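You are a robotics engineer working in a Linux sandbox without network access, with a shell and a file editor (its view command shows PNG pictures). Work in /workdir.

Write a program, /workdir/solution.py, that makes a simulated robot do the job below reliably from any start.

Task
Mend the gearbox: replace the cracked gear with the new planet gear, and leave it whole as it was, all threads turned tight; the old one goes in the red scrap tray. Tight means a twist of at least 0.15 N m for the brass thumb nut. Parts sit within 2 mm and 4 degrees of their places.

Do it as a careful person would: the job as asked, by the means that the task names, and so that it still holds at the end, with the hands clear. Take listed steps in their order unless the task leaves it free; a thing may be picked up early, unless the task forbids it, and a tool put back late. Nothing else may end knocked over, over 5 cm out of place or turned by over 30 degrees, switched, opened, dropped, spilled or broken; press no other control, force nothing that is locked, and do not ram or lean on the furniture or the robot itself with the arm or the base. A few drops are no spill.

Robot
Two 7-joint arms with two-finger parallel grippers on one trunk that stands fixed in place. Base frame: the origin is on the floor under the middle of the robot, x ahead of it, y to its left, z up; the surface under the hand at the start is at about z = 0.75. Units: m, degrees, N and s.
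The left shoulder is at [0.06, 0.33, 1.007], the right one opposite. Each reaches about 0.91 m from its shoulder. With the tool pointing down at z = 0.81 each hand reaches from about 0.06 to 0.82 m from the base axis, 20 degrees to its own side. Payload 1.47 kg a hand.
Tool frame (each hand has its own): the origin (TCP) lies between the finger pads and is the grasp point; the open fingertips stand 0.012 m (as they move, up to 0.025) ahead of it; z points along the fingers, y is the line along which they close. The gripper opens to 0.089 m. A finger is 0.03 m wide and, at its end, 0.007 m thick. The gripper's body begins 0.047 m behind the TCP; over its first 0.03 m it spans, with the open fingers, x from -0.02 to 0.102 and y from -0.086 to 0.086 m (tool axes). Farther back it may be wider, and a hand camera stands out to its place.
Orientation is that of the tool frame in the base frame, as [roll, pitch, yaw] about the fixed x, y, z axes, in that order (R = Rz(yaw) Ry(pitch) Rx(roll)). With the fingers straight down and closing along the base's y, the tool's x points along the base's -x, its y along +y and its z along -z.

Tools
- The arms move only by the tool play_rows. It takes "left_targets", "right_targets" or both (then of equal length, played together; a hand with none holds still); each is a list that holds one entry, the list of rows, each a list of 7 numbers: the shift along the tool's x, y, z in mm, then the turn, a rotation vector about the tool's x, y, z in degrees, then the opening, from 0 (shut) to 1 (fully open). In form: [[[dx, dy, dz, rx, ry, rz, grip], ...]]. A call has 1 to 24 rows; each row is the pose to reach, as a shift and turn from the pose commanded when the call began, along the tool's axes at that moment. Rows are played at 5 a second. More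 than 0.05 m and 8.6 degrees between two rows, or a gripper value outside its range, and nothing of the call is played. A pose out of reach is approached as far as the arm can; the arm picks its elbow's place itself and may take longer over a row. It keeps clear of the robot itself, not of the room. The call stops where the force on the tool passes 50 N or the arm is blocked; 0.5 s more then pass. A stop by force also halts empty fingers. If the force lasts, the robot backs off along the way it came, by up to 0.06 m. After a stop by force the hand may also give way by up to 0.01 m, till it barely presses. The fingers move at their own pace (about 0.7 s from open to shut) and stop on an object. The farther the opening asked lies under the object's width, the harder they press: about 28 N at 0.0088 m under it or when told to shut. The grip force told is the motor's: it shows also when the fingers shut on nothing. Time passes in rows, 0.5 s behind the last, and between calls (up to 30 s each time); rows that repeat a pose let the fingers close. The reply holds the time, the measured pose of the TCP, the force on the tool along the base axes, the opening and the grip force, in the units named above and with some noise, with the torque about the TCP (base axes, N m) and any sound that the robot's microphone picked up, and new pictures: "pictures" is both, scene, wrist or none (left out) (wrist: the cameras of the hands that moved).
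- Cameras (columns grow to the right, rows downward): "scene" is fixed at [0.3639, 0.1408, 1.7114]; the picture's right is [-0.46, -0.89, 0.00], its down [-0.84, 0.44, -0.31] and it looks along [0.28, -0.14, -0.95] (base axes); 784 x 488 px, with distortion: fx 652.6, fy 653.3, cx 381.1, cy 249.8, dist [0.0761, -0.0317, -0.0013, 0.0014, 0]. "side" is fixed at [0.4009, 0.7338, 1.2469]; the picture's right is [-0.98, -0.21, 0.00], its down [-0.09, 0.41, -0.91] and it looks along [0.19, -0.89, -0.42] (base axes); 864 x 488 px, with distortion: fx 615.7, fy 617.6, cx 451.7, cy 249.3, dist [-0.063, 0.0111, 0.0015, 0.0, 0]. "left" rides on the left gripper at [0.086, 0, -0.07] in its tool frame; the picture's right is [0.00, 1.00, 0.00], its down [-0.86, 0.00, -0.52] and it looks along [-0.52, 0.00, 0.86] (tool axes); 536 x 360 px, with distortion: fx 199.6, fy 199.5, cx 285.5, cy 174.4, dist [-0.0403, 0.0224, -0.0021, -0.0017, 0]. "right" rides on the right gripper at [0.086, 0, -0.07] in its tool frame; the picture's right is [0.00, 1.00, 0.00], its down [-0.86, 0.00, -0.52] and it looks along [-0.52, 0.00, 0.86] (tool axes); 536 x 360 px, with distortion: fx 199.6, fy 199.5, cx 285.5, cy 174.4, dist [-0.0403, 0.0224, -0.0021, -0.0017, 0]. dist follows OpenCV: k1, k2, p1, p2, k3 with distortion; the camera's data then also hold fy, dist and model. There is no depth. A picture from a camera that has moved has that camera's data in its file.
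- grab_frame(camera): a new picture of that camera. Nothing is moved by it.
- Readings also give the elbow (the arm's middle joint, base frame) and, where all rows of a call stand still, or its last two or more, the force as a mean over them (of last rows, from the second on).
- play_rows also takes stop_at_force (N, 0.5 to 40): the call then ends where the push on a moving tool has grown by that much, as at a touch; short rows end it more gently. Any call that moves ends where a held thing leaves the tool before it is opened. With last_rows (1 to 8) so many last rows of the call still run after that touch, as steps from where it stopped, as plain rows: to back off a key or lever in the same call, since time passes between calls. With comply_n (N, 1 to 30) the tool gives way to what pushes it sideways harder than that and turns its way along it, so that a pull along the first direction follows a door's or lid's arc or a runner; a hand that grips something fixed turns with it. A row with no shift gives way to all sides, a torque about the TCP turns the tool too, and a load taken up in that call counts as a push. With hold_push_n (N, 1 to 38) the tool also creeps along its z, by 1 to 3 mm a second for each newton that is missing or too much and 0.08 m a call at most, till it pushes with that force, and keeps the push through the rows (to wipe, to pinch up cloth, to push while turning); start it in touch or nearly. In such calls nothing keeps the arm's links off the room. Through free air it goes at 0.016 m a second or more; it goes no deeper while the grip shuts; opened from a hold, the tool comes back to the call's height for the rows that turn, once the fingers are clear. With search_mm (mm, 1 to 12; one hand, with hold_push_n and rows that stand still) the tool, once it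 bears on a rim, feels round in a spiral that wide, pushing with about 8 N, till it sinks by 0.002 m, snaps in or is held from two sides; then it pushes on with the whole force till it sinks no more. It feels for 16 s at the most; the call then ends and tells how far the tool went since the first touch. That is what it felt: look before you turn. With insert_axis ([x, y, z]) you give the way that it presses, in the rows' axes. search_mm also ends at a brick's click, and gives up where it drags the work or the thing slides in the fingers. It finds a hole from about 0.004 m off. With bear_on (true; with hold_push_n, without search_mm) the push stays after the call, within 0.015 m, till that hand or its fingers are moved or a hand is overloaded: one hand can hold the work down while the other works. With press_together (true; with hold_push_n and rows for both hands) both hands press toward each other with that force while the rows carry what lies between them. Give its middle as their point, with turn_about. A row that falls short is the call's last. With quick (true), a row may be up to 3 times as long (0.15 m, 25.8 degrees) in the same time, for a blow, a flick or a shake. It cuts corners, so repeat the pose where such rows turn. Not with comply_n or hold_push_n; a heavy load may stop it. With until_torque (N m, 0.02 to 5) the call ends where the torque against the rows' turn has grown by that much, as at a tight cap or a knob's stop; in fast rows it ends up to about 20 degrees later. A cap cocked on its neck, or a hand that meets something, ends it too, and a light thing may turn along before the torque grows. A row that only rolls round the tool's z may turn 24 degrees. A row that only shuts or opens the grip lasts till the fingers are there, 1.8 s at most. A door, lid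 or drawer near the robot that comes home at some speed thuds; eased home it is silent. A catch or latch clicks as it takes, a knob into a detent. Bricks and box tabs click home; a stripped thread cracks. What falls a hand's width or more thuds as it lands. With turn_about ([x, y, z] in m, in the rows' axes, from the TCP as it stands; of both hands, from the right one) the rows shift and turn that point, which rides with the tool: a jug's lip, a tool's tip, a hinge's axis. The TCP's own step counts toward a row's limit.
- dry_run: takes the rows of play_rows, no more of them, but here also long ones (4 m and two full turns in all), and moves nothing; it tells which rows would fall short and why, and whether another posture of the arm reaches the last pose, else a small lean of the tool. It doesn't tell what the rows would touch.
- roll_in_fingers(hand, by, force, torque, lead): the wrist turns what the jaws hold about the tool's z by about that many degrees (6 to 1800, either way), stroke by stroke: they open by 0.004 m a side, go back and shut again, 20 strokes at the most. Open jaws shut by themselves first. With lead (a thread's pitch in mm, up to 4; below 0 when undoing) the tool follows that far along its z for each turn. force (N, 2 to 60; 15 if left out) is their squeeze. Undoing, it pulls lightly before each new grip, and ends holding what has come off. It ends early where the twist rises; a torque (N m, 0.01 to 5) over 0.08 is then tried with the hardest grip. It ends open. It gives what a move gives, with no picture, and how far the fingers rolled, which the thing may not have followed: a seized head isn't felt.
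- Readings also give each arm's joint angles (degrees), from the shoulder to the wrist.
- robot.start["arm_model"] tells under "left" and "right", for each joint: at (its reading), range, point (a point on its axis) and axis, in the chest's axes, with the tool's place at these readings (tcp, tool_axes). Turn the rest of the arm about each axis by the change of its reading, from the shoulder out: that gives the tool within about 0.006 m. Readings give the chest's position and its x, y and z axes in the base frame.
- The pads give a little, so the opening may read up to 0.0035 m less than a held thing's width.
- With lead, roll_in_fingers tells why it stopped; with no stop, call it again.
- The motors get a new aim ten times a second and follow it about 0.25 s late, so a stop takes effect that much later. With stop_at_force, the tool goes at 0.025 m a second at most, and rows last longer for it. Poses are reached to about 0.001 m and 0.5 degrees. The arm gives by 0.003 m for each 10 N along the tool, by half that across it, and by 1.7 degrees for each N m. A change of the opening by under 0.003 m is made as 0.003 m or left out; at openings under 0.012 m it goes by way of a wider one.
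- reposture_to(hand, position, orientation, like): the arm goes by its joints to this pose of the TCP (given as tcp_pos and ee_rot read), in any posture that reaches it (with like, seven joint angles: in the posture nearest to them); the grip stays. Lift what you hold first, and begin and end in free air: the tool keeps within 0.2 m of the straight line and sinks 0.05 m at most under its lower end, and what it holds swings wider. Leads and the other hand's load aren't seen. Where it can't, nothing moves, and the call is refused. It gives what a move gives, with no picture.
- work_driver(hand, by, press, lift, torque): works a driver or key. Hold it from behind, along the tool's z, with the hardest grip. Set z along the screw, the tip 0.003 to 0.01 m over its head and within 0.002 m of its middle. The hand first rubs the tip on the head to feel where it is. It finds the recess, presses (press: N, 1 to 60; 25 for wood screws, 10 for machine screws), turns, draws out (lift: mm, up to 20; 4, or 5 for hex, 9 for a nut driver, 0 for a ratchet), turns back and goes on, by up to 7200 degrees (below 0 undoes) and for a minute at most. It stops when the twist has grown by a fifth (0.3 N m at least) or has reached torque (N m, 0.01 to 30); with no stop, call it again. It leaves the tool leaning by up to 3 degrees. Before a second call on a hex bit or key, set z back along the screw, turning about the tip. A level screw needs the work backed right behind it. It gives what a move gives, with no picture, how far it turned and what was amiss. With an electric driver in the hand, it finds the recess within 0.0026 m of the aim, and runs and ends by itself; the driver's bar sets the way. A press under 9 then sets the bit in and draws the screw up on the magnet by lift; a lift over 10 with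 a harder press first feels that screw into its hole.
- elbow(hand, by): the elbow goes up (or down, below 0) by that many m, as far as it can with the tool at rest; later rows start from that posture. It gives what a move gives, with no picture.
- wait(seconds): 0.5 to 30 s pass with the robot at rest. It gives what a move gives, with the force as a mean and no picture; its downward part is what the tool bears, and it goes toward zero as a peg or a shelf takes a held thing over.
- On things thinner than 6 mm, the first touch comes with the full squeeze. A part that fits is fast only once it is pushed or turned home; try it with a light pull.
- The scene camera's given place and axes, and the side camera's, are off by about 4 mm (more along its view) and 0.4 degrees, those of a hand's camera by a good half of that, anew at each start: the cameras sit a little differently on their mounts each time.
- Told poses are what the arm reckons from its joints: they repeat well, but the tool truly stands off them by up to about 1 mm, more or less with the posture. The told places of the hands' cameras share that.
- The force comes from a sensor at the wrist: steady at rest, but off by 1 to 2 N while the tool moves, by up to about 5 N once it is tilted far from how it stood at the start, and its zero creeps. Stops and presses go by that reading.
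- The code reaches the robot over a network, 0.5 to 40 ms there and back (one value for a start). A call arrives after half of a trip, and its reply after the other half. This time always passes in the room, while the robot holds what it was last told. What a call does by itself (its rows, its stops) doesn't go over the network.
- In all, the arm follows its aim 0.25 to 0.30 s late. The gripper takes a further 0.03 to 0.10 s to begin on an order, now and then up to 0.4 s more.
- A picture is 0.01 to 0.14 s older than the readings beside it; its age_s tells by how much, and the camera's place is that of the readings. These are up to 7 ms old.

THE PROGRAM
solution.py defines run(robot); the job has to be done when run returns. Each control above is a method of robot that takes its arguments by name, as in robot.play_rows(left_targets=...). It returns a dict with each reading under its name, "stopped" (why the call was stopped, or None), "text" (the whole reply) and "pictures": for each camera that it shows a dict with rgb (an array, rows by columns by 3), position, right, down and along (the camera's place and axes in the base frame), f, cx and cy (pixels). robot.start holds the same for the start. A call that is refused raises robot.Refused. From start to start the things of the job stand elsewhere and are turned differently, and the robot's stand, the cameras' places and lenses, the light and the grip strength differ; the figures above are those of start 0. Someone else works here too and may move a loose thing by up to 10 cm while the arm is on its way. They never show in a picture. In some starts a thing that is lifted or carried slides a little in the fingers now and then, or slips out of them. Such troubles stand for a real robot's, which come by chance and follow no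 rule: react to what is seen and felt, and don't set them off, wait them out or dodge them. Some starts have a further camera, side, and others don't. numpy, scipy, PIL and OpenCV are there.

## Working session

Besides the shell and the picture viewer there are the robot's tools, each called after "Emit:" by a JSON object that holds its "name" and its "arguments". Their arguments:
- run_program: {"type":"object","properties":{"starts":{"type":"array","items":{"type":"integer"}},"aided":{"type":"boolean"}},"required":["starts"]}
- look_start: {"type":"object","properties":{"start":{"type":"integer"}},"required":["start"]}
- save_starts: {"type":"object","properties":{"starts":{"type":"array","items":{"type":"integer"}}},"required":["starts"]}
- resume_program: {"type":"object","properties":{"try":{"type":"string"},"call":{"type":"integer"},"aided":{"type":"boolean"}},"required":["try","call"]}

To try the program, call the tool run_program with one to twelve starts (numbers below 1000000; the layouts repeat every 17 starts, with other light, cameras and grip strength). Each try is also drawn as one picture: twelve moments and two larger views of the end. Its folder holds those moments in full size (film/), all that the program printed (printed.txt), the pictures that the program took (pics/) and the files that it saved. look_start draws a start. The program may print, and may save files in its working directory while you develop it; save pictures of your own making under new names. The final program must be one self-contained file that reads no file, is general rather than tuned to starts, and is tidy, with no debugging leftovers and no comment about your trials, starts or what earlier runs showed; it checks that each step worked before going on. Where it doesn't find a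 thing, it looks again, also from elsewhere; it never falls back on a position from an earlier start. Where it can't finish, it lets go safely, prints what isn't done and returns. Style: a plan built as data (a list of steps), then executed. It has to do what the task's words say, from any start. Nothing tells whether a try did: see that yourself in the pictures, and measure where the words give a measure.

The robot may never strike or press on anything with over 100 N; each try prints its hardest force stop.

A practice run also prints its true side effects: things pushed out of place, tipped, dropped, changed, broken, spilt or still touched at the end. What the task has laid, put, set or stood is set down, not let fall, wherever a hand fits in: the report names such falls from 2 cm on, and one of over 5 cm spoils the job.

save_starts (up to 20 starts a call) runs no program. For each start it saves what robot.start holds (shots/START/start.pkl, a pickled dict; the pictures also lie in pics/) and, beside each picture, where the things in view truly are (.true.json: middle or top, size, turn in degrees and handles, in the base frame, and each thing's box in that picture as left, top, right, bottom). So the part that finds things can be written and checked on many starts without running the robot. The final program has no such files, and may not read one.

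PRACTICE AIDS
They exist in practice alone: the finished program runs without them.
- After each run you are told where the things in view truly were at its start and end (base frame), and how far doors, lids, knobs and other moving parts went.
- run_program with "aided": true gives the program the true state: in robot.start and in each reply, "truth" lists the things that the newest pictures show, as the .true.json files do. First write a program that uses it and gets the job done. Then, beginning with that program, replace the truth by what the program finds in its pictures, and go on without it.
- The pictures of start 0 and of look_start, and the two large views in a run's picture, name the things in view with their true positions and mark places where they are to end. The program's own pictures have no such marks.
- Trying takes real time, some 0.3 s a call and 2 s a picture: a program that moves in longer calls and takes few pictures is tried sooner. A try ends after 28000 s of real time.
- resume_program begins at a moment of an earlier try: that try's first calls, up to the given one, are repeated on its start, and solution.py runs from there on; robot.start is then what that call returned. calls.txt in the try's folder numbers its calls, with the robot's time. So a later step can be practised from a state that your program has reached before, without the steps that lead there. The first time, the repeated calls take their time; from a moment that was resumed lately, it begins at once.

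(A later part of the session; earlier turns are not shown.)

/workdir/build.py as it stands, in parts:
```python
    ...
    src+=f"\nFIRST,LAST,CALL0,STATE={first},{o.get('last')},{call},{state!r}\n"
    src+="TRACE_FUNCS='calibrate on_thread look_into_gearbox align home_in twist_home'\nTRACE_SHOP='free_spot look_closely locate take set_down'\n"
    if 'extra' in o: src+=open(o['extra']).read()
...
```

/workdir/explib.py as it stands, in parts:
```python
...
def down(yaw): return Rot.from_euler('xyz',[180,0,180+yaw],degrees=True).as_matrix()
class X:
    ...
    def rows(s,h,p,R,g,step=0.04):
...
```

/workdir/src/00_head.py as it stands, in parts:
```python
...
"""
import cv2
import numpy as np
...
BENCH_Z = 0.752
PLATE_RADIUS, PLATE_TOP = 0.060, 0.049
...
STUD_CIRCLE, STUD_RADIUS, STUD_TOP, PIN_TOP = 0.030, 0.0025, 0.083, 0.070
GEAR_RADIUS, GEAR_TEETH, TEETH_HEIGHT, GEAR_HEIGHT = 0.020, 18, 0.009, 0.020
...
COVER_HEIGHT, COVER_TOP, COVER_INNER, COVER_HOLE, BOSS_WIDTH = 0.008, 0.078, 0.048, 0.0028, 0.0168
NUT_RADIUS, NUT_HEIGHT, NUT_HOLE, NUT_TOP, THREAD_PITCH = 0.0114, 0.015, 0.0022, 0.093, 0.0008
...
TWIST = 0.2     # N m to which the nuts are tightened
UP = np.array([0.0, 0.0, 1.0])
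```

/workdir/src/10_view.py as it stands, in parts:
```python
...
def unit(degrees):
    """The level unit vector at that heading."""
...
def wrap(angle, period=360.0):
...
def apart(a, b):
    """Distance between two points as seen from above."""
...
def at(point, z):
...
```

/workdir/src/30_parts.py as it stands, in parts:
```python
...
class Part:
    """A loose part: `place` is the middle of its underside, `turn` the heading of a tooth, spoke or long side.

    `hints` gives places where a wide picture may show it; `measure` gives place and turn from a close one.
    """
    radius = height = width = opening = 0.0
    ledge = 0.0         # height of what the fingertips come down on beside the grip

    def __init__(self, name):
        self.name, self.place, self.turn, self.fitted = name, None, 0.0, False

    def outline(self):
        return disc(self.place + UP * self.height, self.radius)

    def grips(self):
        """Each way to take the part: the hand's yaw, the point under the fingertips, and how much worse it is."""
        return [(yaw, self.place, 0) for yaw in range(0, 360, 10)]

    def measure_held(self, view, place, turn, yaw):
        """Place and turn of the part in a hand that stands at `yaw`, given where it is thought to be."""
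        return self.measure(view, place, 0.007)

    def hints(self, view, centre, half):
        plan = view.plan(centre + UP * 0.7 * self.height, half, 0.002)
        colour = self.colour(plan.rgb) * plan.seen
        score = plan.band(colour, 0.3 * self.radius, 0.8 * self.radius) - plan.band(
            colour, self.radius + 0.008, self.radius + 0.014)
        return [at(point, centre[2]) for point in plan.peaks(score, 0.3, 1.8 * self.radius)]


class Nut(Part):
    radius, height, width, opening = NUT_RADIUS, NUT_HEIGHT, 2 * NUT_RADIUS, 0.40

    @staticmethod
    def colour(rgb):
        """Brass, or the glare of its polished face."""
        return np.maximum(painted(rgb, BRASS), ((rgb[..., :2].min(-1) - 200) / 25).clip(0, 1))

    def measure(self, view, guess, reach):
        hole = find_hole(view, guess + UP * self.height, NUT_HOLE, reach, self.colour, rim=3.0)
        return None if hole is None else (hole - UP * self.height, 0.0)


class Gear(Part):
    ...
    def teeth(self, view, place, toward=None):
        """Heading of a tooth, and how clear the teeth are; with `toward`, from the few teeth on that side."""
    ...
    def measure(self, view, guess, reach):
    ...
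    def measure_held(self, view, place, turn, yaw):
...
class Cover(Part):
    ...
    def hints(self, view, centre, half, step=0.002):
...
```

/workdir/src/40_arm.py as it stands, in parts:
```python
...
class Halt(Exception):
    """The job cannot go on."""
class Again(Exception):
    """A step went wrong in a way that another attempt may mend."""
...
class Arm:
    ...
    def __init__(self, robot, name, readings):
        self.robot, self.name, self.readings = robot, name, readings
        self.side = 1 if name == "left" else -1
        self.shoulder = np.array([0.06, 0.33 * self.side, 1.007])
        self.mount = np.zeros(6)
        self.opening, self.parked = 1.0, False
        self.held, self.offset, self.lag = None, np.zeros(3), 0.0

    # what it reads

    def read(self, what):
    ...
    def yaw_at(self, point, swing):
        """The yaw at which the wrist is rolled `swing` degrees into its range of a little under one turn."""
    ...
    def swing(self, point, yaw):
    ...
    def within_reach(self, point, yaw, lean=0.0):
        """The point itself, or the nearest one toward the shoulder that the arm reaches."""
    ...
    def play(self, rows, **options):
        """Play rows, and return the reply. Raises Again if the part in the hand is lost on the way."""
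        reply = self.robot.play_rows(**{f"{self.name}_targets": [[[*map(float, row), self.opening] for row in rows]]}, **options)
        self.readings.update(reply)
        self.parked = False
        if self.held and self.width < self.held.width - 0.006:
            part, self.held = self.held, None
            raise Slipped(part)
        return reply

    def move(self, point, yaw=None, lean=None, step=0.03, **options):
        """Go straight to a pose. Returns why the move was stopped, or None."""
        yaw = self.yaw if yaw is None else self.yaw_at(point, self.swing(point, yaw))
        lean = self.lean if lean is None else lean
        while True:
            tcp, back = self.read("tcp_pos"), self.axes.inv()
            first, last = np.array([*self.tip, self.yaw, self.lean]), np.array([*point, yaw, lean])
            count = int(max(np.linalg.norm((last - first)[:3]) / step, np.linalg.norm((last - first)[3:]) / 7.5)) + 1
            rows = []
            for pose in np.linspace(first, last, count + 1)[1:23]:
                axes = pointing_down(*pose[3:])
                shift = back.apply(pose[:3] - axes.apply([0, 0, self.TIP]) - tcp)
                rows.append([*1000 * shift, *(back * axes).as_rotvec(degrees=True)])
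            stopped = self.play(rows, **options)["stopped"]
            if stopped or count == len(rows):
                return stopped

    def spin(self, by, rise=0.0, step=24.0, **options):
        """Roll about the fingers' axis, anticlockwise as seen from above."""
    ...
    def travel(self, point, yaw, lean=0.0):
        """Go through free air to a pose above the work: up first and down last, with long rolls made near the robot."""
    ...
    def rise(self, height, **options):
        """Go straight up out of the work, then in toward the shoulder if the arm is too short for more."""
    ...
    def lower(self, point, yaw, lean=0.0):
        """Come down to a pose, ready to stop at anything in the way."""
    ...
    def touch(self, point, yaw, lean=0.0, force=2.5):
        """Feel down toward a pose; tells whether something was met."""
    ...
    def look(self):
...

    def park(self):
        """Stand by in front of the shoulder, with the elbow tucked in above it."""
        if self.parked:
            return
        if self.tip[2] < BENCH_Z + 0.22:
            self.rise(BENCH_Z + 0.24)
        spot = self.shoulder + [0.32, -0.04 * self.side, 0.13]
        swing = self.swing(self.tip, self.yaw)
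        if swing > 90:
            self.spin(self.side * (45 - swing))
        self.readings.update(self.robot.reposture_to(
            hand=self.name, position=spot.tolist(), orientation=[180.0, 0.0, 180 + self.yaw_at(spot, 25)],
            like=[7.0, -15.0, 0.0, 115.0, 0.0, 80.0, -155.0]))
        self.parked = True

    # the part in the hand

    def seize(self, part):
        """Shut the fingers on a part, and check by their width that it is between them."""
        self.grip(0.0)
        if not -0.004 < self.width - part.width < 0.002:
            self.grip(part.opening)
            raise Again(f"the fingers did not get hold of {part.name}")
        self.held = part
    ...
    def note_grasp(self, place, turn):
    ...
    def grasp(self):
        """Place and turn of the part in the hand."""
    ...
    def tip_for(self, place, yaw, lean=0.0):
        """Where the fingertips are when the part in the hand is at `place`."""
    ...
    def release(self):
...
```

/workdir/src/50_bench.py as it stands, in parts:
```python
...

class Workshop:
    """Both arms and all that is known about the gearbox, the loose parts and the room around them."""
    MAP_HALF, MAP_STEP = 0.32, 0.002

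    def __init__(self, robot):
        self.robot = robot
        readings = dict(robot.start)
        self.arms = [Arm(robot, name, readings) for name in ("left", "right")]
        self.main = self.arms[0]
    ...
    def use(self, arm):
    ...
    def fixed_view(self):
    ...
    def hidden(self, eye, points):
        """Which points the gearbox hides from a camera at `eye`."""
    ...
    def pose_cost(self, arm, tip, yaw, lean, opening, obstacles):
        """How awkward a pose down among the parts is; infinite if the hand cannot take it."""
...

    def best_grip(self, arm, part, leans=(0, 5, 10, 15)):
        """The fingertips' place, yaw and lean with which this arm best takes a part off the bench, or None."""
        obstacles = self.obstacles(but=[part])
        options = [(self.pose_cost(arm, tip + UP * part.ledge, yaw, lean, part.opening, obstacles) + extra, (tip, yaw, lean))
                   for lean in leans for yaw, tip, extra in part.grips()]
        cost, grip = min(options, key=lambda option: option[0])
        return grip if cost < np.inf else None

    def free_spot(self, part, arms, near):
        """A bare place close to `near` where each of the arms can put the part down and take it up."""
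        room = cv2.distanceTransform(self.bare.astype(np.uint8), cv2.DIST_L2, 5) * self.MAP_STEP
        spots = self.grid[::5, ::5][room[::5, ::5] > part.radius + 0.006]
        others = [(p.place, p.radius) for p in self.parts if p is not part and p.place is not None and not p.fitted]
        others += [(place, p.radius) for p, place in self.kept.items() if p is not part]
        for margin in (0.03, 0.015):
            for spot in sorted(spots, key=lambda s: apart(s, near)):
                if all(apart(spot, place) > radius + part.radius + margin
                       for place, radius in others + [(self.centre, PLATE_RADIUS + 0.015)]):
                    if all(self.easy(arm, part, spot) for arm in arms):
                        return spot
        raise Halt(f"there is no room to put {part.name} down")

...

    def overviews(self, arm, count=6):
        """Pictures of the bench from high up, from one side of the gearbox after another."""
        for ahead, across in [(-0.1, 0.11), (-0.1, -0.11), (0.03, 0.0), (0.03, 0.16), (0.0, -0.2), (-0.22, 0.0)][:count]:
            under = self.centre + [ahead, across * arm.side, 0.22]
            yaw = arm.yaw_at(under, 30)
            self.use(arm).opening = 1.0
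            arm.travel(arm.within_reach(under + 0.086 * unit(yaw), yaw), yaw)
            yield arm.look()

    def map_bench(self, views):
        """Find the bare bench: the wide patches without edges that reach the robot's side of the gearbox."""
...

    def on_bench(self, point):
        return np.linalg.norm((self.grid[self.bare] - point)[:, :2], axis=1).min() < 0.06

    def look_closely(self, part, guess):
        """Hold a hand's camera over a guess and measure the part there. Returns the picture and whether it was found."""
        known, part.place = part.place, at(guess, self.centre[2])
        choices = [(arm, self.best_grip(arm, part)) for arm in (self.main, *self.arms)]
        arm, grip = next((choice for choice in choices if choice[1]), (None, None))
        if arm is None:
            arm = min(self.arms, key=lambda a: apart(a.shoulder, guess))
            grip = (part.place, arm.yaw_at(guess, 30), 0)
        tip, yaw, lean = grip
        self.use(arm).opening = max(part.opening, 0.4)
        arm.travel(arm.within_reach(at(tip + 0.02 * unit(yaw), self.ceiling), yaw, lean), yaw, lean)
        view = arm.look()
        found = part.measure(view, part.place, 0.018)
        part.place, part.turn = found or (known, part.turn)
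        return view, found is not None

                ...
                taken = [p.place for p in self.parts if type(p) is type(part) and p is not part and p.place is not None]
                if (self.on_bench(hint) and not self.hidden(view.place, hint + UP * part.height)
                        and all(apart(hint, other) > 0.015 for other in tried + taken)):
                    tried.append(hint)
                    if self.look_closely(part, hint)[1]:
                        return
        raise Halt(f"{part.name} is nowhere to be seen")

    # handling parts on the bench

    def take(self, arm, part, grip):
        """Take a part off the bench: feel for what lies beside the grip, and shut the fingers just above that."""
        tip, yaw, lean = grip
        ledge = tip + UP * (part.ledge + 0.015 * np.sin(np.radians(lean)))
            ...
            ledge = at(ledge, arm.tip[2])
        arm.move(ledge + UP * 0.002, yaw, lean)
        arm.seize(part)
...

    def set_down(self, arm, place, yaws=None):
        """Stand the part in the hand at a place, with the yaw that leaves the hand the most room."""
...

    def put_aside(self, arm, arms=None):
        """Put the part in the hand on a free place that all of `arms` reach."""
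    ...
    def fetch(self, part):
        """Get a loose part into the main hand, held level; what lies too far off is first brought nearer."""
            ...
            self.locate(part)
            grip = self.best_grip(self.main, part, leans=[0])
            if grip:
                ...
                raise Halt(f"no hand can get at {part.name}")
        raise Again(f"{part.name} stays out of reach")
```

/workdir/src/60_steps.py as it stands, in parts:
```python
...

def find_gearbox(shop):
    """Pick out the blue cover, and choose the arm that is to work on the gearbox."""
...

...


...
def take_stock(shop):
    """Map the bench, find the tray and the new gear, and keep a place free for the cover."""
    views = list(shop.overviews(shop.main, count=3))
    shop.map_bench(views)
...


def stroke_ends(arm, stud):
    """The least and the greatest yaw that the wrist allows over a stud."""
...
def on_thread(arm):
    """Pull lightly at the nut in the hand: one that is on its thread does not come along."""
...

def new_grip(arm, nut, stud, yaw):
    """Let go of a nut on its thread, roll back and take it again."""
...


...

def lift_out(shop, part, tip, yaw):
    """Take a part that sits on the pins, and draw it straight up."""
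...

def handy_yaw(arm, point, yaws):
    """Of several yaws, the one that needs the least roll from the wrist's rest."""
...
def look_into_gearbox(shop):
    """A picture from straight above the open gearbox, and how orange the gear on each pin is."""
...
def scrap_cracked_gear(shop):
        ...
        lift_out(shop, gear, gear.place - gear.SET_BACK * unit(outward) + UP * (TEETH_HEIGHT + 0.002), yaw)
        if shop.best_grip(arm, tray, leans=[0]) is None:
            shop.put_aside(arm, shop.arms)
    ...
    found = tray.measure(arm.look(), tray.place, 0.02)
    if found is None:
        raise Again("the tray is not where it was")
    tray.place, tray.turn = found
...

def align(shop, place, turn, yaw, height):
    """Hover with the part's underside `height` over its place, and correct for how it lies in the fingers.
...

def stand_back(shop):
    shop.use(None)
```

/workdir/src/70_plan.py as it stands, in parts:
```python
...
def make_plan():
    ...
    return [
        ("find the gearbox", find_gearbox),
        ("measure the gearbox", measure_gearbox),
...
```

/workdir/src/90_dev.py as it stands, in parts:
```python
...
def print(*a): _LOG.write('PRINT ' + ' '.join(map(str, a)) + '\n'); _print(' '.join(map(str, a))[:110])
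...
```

```bash
cd /workdir && cat > ed.py <<'E'
def rep(path, *pairs):
    path='/workdir/src/'+path; s=open(path).read()
    for a,b in zip(pairs[::2],pairs[1::2]):
        assert s.count(a)==1,(path,s.count(a),a[:70]); s=s.replace(a,b)
    open(path,'w').write(s)
def between(path, start, end, new):
    path='/workdir/src/'+path; s=open(path).read()
    assert s.count(start)==1,(path,s.count(start),start); i=s.index(start); j=s.index(end,i+len(start)) if end else len(s)
    open(path,'w').write(s[:i]+new+s[j:])
E
python3 - <<'E'
from ed import *
rep('40_arm.py','''        self.held, self.offset, self.lag = None, np.zeros(3), 0.0
''','''        self.held, self.offset, self.lag = None, np.zeros(3), 0.0
        self.aim = (self.read("tcp_pos"), self.axes)    # the commanded pose, from which rows are counted
''','''        self.parked = False
        if self.held and''','''        self.parked = False
        place, axes = self.aim
        self.aim = (place + axes.apply(np.array(rows[-1][:3]) / 1000), axes * Rotation.from_rotvec(rows[-1][3:], degrees=True))
        if reply["stopped"] or "hold_push_n" in options or np.linalg.norm(self.read("tcp_pos") - self.aim[0]) > 0.005:
            self.follow(1.0)
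        elif np.linalg.norm(self.read("force")) < 1.5:
            self.follow(0.15)
        if self.held and''','''    def move(self, point, yaw=None''','''    def follow(self, share):
        """Draw the reckoning of the commanded pose toward the measured one."""
        place, axes = self.aim
        self.aim = (place + share * (self.read("tcp_pos") - place), axes * (axes.inv() * self.axes) ** share)

    def move(self, point, yaw=None''','''            tcp, back = self.read("tcp_pos"), self.axes.inv()''','''            tcp, back = self.aim[0], self.aim[1].inv()''')
between('40_arm.py','    def park(self):','    # the part in the hand','''    def tuck_elbow(self):
        """Swing the elbow in toward the trunk, away from whatever stands beside the robot."""
        self.readings.update(self.robot.reposture_to(
            hand=self.name, position=self.read("tcp_pos").tolist(), orientation=self.read("ee_rot").tolist(),
            like=[-15.0, -20.0, 30.0, 115.0, 10.0, 80.0, -160.0]))
        self.follow(1.0)

    def park(self):
        """Stand by, high up in front of the shoulder."""
        if not self.parked:
            spot = self.shoulder + [0.32, -0.04 * self.side, 0.11]
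            if self.tip[2] < BENCH_Z + 0.2:
                self.rise(BENCH_Z + 0.22)
            if self.swing(self.tip, self.yaw) > 90:
                self.spin(self.yaw_at(self.tip, 45) - self.yaw)
            self.move(spot, self.yaw_at(spot, 35), 0)
            self.parked = True

''')
rep('30_parts.py','''    ledge = 0.0         # height of what the fingertips come down on beside the grip
''','''    ledge = 0.0         # height of what lies under the fingertips beside the grip
    clearance = 0.002   # how far the fingertips stay above that
''','''2 * NUT_RADIUS, 0.40
''','''2 * NUT_RADIUS, 0.40
    clearance = 0.0035
''')
between('50_bench.py','    def best_grip(','    def free_spot','''    def best_grip(self, arm, part, lean):
        """The cheapest way for this arm to get down to a part with this lean, or None."""
        obstacles = self.obstacles(but=[part])
        grips = [Grip(self.pose_cost(arm, tip + UP * part.ledge, yaw, lean, part.opening, obstacles) + extra, arm, tip, yaw, lean)
                 for yaw, tip, extra in part.grips()]
        return min((grip for grip in grips if grip.cost < np.inf), key=lambda grip: grip.cost, default=None)

    def any_grip(self, part):
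        """A level grip of the main hand if there is one, else the cheapest of all, or None."""
        others = (self.best_grip(arm, part, lean) for arm in self.arms for lean in LEANS)
        return self.best_grip(self.main, part, 0) or min(filter(None, others), key=lambda grip: grip.cost, default=None)

''')
rep('50_bench.py','class Workshop:','''Grip = namedtuple("Grip", "cost arm tip yaw lean")
LEANS = (0, 5, 10, 15)


class Workshop:''')
rep('00_head.py','import cv2','from collections import namedtuple\n\nimport cv2')
between('50_bench.py','    def on_bench(','    # handling parts','''    def hints(self, part, view):
        """Places on the bench where a picture may show the part, other than those of its like."""
        taken = [p.place for p in self.parts if type(p) is type(part) and p is not part and p.place is not None]
        return [hint for hint in part.hints(view, self.centre, 0.35)
                if np.linalg.norm((self.grid[self.bare] - hint)[:, :2], axis=1).min() < 0.06
                and not self.hidden(view.place, hint + UP * part.height) and all(apart(hint, p) > 0.015 for p in taken)]

    def hover(self, grip):
        """Hold the hand's camera over a grip, and take a picture."""
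        arm = self.use(grip.arm)
        arm.travel(arm.within_reach(at(grip.tip + 0.02 * unit(grip.yaw), self.ceiling), grip.yaw, grip.lean), grip.yaw, grip.lean)
        return arm.look()

    def look_closely(self, part, guess):
        """Measure a part near a guess, with the hand that would take it. Returns the picture and whether it was there."""
        known, part.place = part.place, at(guess, self.centre[2])
        nearest = min(self.arms, key=lambda arm: apart(arm.shoulder, guess))
        grip = self.any_grip(part) or Grip(0, nearest, part.place, nearest.yaw_at(guess, 30), 0)
        grip.arm.opening = max(part.opening, 0.4)
        view = self.hover(grip)
        found = part.measure(view, part.place, 0.018)
        part.place, part.turn = found or (known, part.turn)
        return view, found is not None

    def locate(self, part):
        """Find a loose part afresh: where it was last, else wherever a wider picture hints at it."""
        last, tried = part.place, []
        first, found = self.look_closely(part, last)
        if found:
            return

        def pictures():
            yield first
            yield from self.overviews(self.main)
            self.use(None)
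            yield self.fixed_view()

        for view in pictures():
            for hint in sorted(self.hints(part, view), key=lambda h: apart(h, last)):
                if all(apart(hint, other) > 0.015 for other in tried):
                    tried.append(hint)
                    if self.look_closely(part, hint)[1]:
                        return
        raise Halt(f"{part.name} is nowhere to be seen")

''')
rep('50_bench.py','''    def take(self, arm, part, grip):''','''    def take(self, part, grip):''','''        tip, yaw, lean = grip
        ledge''','''        _, arm, tip, yaw, lean = grip
        ledge''','arm.move(ledge + UP * 0.002, yaw, lean)','arm.move(ledge + UP * part.clearance, yaw, lean)','def set_down(self, arm, place, yaws=None):','def set_down(self, arm, place):')
between('50_bench.py','''            grip = self.best_grip(self.main, part, leans=[0])''','''        raise Again(f"{part.name} stays''','''            grip = self.any_grip(part)
            if grip is None:
                raise Halt(f"no hand can get at {part.name}")
            self.take(part, grip)
            if grip.arm is self.main and grip.lean == 0:
                return
            self.put_aside(grip.arm, [self.main, grip.arm])
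''')
rep('60_steps.py','''def find_gearbox(shop):''','''def tuck_elbows(shop):
    for arm in shop.arms:
        arm.tuck_elbow()


def find_gearbox(shop):''')
between('60_steps.py','''    views = list(shop.overviews''','''    for place, radius in''','''    views, more = [], shop.overviews(shop.main)
    while len(views) < 3 or shop.tray.place is None or shop.new_gear.place is None:
        views.append(next(more, None))
        if views[-1] is None:
            raise Halt("the scrap tray or the new gear is not to be seen")
        shop.map_bench(views)
        for part in (shop.tray, shop.new_gear):
            seen = [(apart(hint, view.place), hint) for view in views for hint in shop.hints(part, view)[:1]]
            part.place = min(seen, key=lambda s: s[0], default=(0, None))[1]
''')
rep('50_bench.py','def overviews(self, arm, count=6):','def overviews(self, arm):','(-0.22, 0.0)][:count]:','(-0.22, 0.0)]:')
between('60_steps.py','def new_grip(','def lift_out(','''def grip_nut(arm, nut, yaw):
    """Take a nut that is on its stud, with the wrist rolled to `yaw`; one in the hand is let go first."""
    if arm.held:
        arm.held = None
        arm.grip(nut.opening)
        arm.spin(yaw - arm.yaw)
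    arm.move(nut.place + UP * nut.clearance, yaw, 0)
    arm.seize(nut)


def turn_nut(shop, nut, yaw, **stops):
    """Turn the nut in the hand till the hand stands at `yaw`, following the thread."""
    arm = shop.main
    before = arm.yaw
    stopped = arm.spin(yaw - before, rise=THREAD_PITCH * (yaw - before) / 360, **stops)
    height = nut.place[2] + THREAD_PITCH * (arm.yaw - before) / 360
    nut.place = at(nut.place, np.clip(height, shop.centre[2] + COVER_TOP, shop.centre[2] + STUD_TOP))
    return stopped


def take_off_nut(shop, number):
    arm, nut = shop.use(shop.main), shop.nuts[number]
    if not nut.fitted:
        return shop.locate(nut)
    first, last = stroke_ends(arm, nut.place)
    arm.opening = nut.opening
    arm.travel(at(nut.place, shop.ceiling), first)
    arm.lower(nut.place + UP * nut.clearance, first)
    for _ in range(12):
        grip_nut(arm, nut, first)
        turn_nut(shop, nut, last)
        if not on_thread(arm):
            nut.fitted = False
            arm.rise(shop.ceiling)
            return shop.put_aside(arm)
    raise Halt(f"{nut.name} does not come off")


''')
between('60_steps.py','''        if shop.best_grip(arm, tray, leans=[0]) is None:''','''    if found is None:
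        raise Again("the tray''','''        if shop.best_grip(arm, tray, 0) is None:
            shop.put_aside(arm, shop.arms)
    if not shop.main.held:
        shop.locate(tray)
        shop.locate(gear)
        grips = (shop.best_grip(arm, gear, lean) for lean in LEANS for arm in shop.arms if shop.best_grip(arm, tray, lean))
        grip = next(filter(None, grips), None)
        if grip is None:
            shop.fetch(gear)
            shop.put_aside(shop.main, shop.arms)
            raise Again("no hand reached both the cracked gear and the tray")
        shop.take(gear, grip)
        arm = grip.arm
    found = tray.measure(shop.hover(shop.best_grip(arm, tray, round(arm.lean / 5) * 5)), tray.place, 0.02)
''')
between('60_steps.py','def align(','def stand_back','''def present(shop, place, yaw):
    """Bring the part in the main hand over a place, just above the studs, and see how it lies in the fingers."""
    arm, part = shop.main, shop.main.held
    arm.travel(at(arm.tip_for(place, yaw), shop.ceiling), yaw)
    arm.lower(arm.tip_for(at(place, shop.centre[2] + STUD_TOP + 0.007), yaw), yaw)
    found = part.measure_held(arm.look(), *arm.grasp(), arm.yaw)
    if found is None:
        raise Again(f"{part.name} does not lie right in the fingers")
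    arm.note_grasp(*found)


def feel_for_hole(arm, radius):
    arm.play([np.zeros(6)] * 4, hold_push_n=4, search_mm=radius)


def fit_new_gear(shop):
    arm, gear = shop.main, shop.new_gear
    outward, seat = shop.turn + 120 * shop.gap, shop.stud(shop.gap, PLATE_TOP)
    view, _ = look_into_gearbox(shop)
    meshes = [gear.teeth(view, shop.stud(k, PLATE_TOP))[0] - shop.turn - 120 * k for k in range(3) if k != shop.gap]
    gear.mesh = meshes[0] + wrap(meshes[1] - meshes[0], gear.PITCH) / 2
    shop.fetch(gear)
    yaw = handy_yaw(arm, seat, [outward, outward + 180])
    present(shop, seat, yaw)
    yaw += wrap(outward + gear.mesh - yaw - arm.lag, gear.PITCH)
    aim = arm.tip_for(seat, yaw)
    arm.move(at(aim, arm.tip[2]), yaw, 0)
    arm.lower(aim + UP * (PIN_TOP - PLATE_TOP + 0.004), yaw)
    for nudge in (0, 3, -6, 9, -12):
        arm.touch(aim - UP * 0.003, yaw)
        if arm.tip[2] - aim[2] > TEETH_HEIGHT + 0.003:
            feel_for_hole(arm, 2)
            aim = at(arm.tip, aim[2])
            arm.touch(aim - UP * 0.003, yaw)
        if arm.tip[2] - aim[2] < 0.002:
            break
        arm.play([[0, 0, -2, 0, 0, 0]])
        yaw += nudge
    else:
        raise Again("the new gear does not go down on its pin")
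    arm.release()
    gear.fitted = True
    arm.rise(shop.ceiling)


def fit_cover(shop):
    arm, cover = shop.main, shop.cover
    seat = shop.centre + UP * PIN_TOP
    shop.fetch(cover)
    yaw = handy_yaw(arm, seat, shop.turn + np.array([0, 120, 240]))
    present(shop, seat, yaw)
    yaw += wrap(shop.turn - yaw - arm.lag, 120)
    aim = arm.tip_for(seat, yaw)
    arm.move(at(aim, arm.tip[2] - 0.003), yaw, 0)
    arm.touch(aim - UP * 0.003, yaw)
    if arm.tip[2] - aim[2] > 0.002:
        feel_for_hole(arm, 3)
        arm.touch(at(arm.tip, aim[2] - 0.003), yaw)
    if arm.tip[2] - aim[2] > 0.002:
        raise Again("the cover does not go down on the studs")
    arm.release()
    cover.fitted = True
    arm.rise(shop.ceiling)


def twist_home(arm):
    """Tighten in small steps. Returns the greatest twist felt, which stays small if the nut is not yet down."""
    most = 0.0
    for count in range(16):
        arm.spin(-4, step=2)
        twist = arm.read("torque")[2]
        if twist > TWIST or (most > 0.17 and twist < most - 0.02) or (count > 9 and most < 0.05):
            return max(most, twist)
        most = max(most, twist)
    return most


def screw_on_nut(shop, number):
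    arm, nut = shop.main, shop.nuts[number]
    stud = shop.stud(number, STUD_TOP)
    last, first = stroke_ends(arm, stud)
    shop.fetch(nut)
    present(shop, stud, first)
    aim = arm.tip_for(stud, first)
    arm.move(aim + UP * 0.004, first, 0)
    if not arm.touch(aim - UP * 0.005, first, force=2):
        raise Again(f"{nut.name} missed its stud")
    arm.play([[0, 0, 1, 0, 0, 0]])
    nut.place = stud
    for stroke in range(12):
        stopped = turn_nut(shop, nut, last, until_torque=0.1)
        if stroke == 0 and not on_thread(arm):
            raise Again(f"{nut.name} did not catch its thread")
        nut.fitted = True
        if stopped:
            if arm.yaw - last < 70:
                grip_nut(arm, nut, first)
            if twist_home(arm) > 0.165:
                arm.release()
                return arm.rise(shop.ceiling)
        grip_nut(arm, nut, first)
    raise Halt(f"{nut.name} does not get tight")


''')
rep('70_plan.py','''        ("find the gearbox",''','''        ("tuck the elbows in", tuck_elbows),
        ("find the gearbox",''')
E
sed -i 's/ align home_in / present /' build.py; ./build.py dev
cat > summ.py <<'E'
#!/usr/bin/env python3
import sys,glob,re
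for d in sorted(glob.glob(f'runs/{sys.argv[1]}_start*'),key=lambda d:int(d.split('start')[1])):
    L=open(d+'/log.txt').read().split('\n'); step=''; ev=[]
    for l in L:
        if l.startswith('STEP'): step=l.split()[1]
        elif l.startswith('PRINT'): ev.append(f'[{step}] '+l[6:].split('; not done')[0])
        elif 'leant' in l or 'blocked' in l or 'out of reach' in l: ev.append(f'[{step}] {l.split()[0]} '+l.split('||')[1][:70])
        elif l.startswith('Traceback'): ev.append(f'[{step}] CRASH '+L[-2])
    tw=re.findall(r'twist_home.* = (\S+)','\n'.join(L)); srch=len(re.findall('search_mm=','\n'.join(L)))
    print(d[5:],'twist',[round(float(t),2) for t in tw],'searches',srch,'|',' '.join(ev))
E
chmod +x summ.py
```

```text
1297 lines
```

Emit:
{"name": "run_program", "arguments": {"starts": [0,1,7,12], "aided": true}}

```text
start 0: the program ran to its end; ended at 789 s after 452 calls; force stops 0; side effects: none; picture: runs/012_start0/film.png
truly, at the start (base frame, m): sun gear middle [0.586, 0.03, 0.811], turned -90.0 degrees; planet gear middle [0.616, 0.03, 0.811], turned 10.0 degrees; planet gear middle [0.583, 0.2, 0.762], turned 28.0 degrees; planet gear middle [0.571, 0.004, 0.811], turned -110.0 degrees; ring gear middle [0.586, 0.03, 0.811], turned -90.0 degrees; gearbox cover middle [0.586, 0.03, 0.826], turned -90.0 degrees; brass thumb nut middle [0.616, 0.03, 0.837], turned -90.0 degrees; brass thumb nut middle [0.571, 0.056, 0.837], turned -90.0 degrees; brass thumb nut middle [0.571, 0.004, 0.837], turned -90.0 degrees; cracked gear middle [0.571, 0.056, 0.811], turned 130.0 degrees; scrap top [0.693, -0.154, 0.756], turned 91.0 degrees; nozzle case middle [0.471, 0.365, 0.773], turned -90.0 degrees; glue stick middle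 [0.561, 0.365, 0.793], turned -90.0 degrees; grease pot middle [0.471, 0.445, 0.771], turned -90.0 degrees; cleaner bottle middle [0.561, 0.445, 0.8], turned -90.0 degrees; red scrap tray middle [0.693, -0.154, 0.763], turned 91.0 degrees
truly, at the end (base frame, m): sun gear middle [0.586, 0.03, 0.811], turned -90.0 degrees; planet gear middle [0.616, 0.03, 0.811], turned 10.0 degrees; planet gear middle [0.571, 0.056, 0.811], turned 130.0 degrees; planet gear middle [0.571, 0.004, 0.811], turned -110.0 degrees; ring gear middle [0.586, 0.03, 0.811], turned -90.0 degrees; gearbox cover middle [0.586, 0.03, 0.826], turned -90.0 degrees; brass thumb nut middle [0.616, 0.03, 0.837], turned -6.0 degrees; brass thumb nut middle [0.571, 0.056, 0.837], turned -27.0 degrees; brass thumb nut middle [0.571, 0.004, 0.837], turned -29.0 degrees; cracked gear middle [0.691, -0.157, 0.766], turned 0.0 degrees; scrap top [0.693, -0.154, 0.756], turned 91.0 degrees; nozzle case middle [0.471, 0.365, 0.773], turned -90.0 degrees; glue stick middle [0.561, 0.365, 0.793], turned -90.0 degrees; grease pot middle [0.471, 0.445, 0.771], turned -90.0 degrees; cleaner bottle middle [0.561, 0.445, 0.8], turned -90.0 degrees
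the gearbox is mended
t=789 calls=452 right elbow min -0.3939

start 1: the program ran to its end; ended at 819 s after 486 calls; force stops 0; side effects: none; picture: runs/012_start1/film.png
truly, at the start (base frame, m): sun gear middle [0.586, 0.08, 0.811], turned -90.0 degrees; planet gear middle [0.616, 0.08, 0.811], turned 10.0 degrees; planet gear middle [0.497, 0.144, 0.762], turned 4.0 degrees; planet gear middle [0.571, 0.054, 0.811], turned -110.0 degrees; ring gear middle [0.586, 0.08, 0.811], turned -90.0 degrees; gearbox cover middle [0.586, 0.08, 0.826], turned -90.0 degrees; brass thumb nut middle [0.616, 0.08, 0.837], turned -90.0 degrees; brass thumb nut middle [0.571, 0.106, 0.837], turned -90.0 degrees; brass thumb nut middle [0.571, 0.054, 0.837], turned -90.0 degrees; cracked gear middle [0.571, 0.106, 0.811], turned 130.0 degrees; scrap top [0.699, -0.052, 0.756], turned 94.0 degrees; nozzle case middle [0.471, 0.415, 0.773], turned -90.0 degrees; glue stick middle [0.561, 0.415, 0.793], turned -90.0 degrees; grease pot middle [0.471, 0.495, 0.771], turned -90.0 degrees; cleaner bottle middle [0.561, 0.495, 0.8], turned -90.0 degrees; red scrap tray middle [0.699, -0.052, 0.763], turned 94.0 degrees
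truly, at the end (base frame, m): sun gear middle [0.586, 0.08, 0.811], turned -90.0 degrees; planet gear middle [0.616, 0.08, 0.811], turned 10.0 degrees; planet gear middle [0.571, 0.106, 0.811], turned 131.0 degrees; planet gear middle [0.571, 0.054, 0.811], turned -110.0 degrees; ring gear middle [0.586, 0.08, 0.811], turned -90.0 degrees; gearbox cover middle [0.586, 0.08, 0.826], turned -90.0 degrees; brass thumb nut middle [0.616, 0.08, 0.837], turned -7.0 degrees; brass thumb nut middle [0.571, 0.106, 0.837], turned -38.0 degrees; brass thumb nut middle [0.571, 0.054, 0.837], turned -69.0 degrees; cracked gear middle [0.696, -0.052, 0.766], turned -10.0 degrees; scrap top [0.699, -0.052, 0.756], turned 94.0 degrees; nozzle case middle [0.471, 0.415, 0.773], turned -90.0 degrees; glue stick middle [0.561, 0.415, 0.793], turned -90.0 degrees; grease pot middle [0.471, 0.495, 0.771], turned -90.0 degrees; cleaner bottle middle [0.561, 0.495, 0.8], turned -90.0 degrees
trying again: the fingers did not get hold of the first nut
the gearbox is mended
t=820 calls=486 right elbow min -0.3687

start 7: the program ran to its end; ended at 917 s after 542 calls; force stops 0; side effects: none; picture: runs/012_start7/film.png
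truly, at the start (base frame, m): sun gear middle [0.636, 0.03, 0.811], turned -90.0 degrees; planet gear middle [0.666, 0.03, 0.811], turned 10.0 degrees; planet gear middle [0.749, -0.088, 0.762], turned -171.0 degrees; planet gear middle [0.621, 0.004, 0.811], turned -110.0 degrees; ring gear middle [0.636, 0.03, 0.811], turned -90.0 degrees; gearbox cover middle [0.636, 0.03, 0.826], turned -90.0 degrees; brass thumb nut middle [0.666, 0.03, 0.837], turned -90.0 degrees; brass thumb nut middle [0.621, 0.056, 0.837], turned -90.0 degrees; brass thumb nut middle [0.621, 0.004, 0.837], turned -90.0 degrees; cracked gear middle [0.621, 0.056, 0.811], turned 130.0 degrees; scrap top [0.62, -0.134, 0.756], turned 148.0 degrees; nozzle case middle [0.521, 0.365, 0.773], turned -90.0 degrees; glue stick middle [0.611, 0.365, 0.793], turned -90.0 degrees; grease pot middle [0.521, 0.445, 0.771], turned -90.0 degrees; red scrap tray middle [0.62, -0.134, 0.763], turned 148.0 degrees; cleaner bottle middle [0.611, 0.445, 0.8], turned -90.0 degrees
truly, at the end (base frame, m): sun gear middle [0.636, 0.03, 0.811], turned -91.0 degrees; planet gear middle [0.666, 0.03, 0.811], turned 11.0 degrees; planet gear middle [0.621, 0.056, 0.811], turned -27.0 degrees; planet gear middle [0.621, 0.004, 0.811], turned -110.0 degrees; ring gear middle [0.635, 0.03, 0.811], turned -90.0 degrees; gearbox cover middle [0.636, 0.03, 0.826], turned -90.0 degrees; brass thumb nut middle [0.666, 0.03, 0.837], turned -12.0 degrees; brass thumb nut middle [0.621, 0.056, 0.837], turned -33.0 degrees; brass thumb nut middle [0.621, 0.004, 0.837], turned -22.0 degrees; cracked gear middle [0.614, -0.137, 0.766], turned -100.0 degrees; scrap top [0.62, -0.134, 0.756], turned 148.0 degrees; nozzle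 case middle [0.521, 0.365, 0.773], turned -90.0 degrees; glue stick middle [0.611, 0.365, 0.793], turned -90.0 degrees; grease pot middle [0.521, 0.445, 0.771], turned -90.0 degrees; cleaner bottle middle [0.611, 0.445, 0.8], turned -90.0 degrees
trying again: the right hand did not get where it was sent
trying again: the new gear does not go down on its pin
the gearbox is mended
t=917 calls=542 right elbow min -0.407

start 12: the program ran to its end; ended at 357 s after 220 calls; force stops 0; side effects: none; picture: runs/012_start12/film.png
truly, at the start (base frame, m): sun gear middle [0.636, 0.03, 0.811], turned -90.0 degrees; planet gear middle [0.666, 0.03, 0.811], turned 10.0 degrees; planet gear middle [0.728, 0.054, 0.762], turned 176.0 degrees; planet gear middle [0.621, 0.004, 0.811], turned -110.0 degrees; ring gear middle [0.636, 0.03, 0.811], turned -90.0 degrees; gearbox cover middle [0.636, 0.03, 0.826], turned -90.0 degrees; brass thumb nut middle [0.666, 0.03, 0.837], turned -90.0 degrees; brass thumb nut middle [0.621, 0.056, 0.837], turned -90.0 degrees; brass thumb nut middle [0.621, 0.004, 0.837], turned -90.0 degrees; cracked gear middle [0.621, 0.056, 0.811], turned 130.0 degrees; scrap top [0.679, -0.125, 0.756], turned -153.0 degrees; nozzle case middle [0.521, 0.365, 0.773], turned -90.0 degrees; glue stick middle [0.611, 0.365, 0.793], turned -90.0 degrees; red scrap tray middle [0.679, -0.125, 0.763], turned -153.0 degrees; grease pot middle [0.521, 0.445, 0.771], turned -90.0 degrees; cleaner bottle middle [0.611, 0.445, 0.8], turned -90.0 degrees
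truly, at the end (base frame, m): sun gear middle [0.636, 0.03, 0.811], turned -86.0 degrees; planet gear middle [0.666, 0.03, 0.811], turned 9.0 degrees; planet gear middle [0.728, 0.054, 0.762], turned 176.0 degrees; planet gear middle [0.621, 0.004, 0.811], turned -114.0 degrees; ring gear middle [0.635, 0.03, 0.811], turned -90.0 degrees; gearbox cover middle [0.636, 0.03, 0.826], turned -90.0 degrees; brass thumb nut middle [0.526, -0.01, 0.759], turned -19.0 degrees; brass thumb nut middle [0.526, 0.071, 0.759], turned -26.0 degrees; brass thumb nut middle [0.604, 0.028, 0.811], turned -173.0 degrees; cracked gear middle [0.621, 0.056, 0.811], turned 130.0 degrees; scrap top [0.679, -0.125, 0.756], turned -153.0 degrees; nozzle case middle [0.521, 0.365, 0.773], turned -90.0 degrees; glue stick middle [0.611, 0.365, 0.793], turned -90.0 degrees; grease pot middle [0.521, 0.445, 0.771], turned -90.0 degrees; cleaner bottle middle [0.611, 0.445, 0.8], turned -90.0 degrees
trying again: the third nut slipped out of the fingers
stopped: the third nut is nowhere to be seen; not done: take off nut 3, take off the cover, find the cracked g
t=357 calls=220 right elbow min -0.415
```

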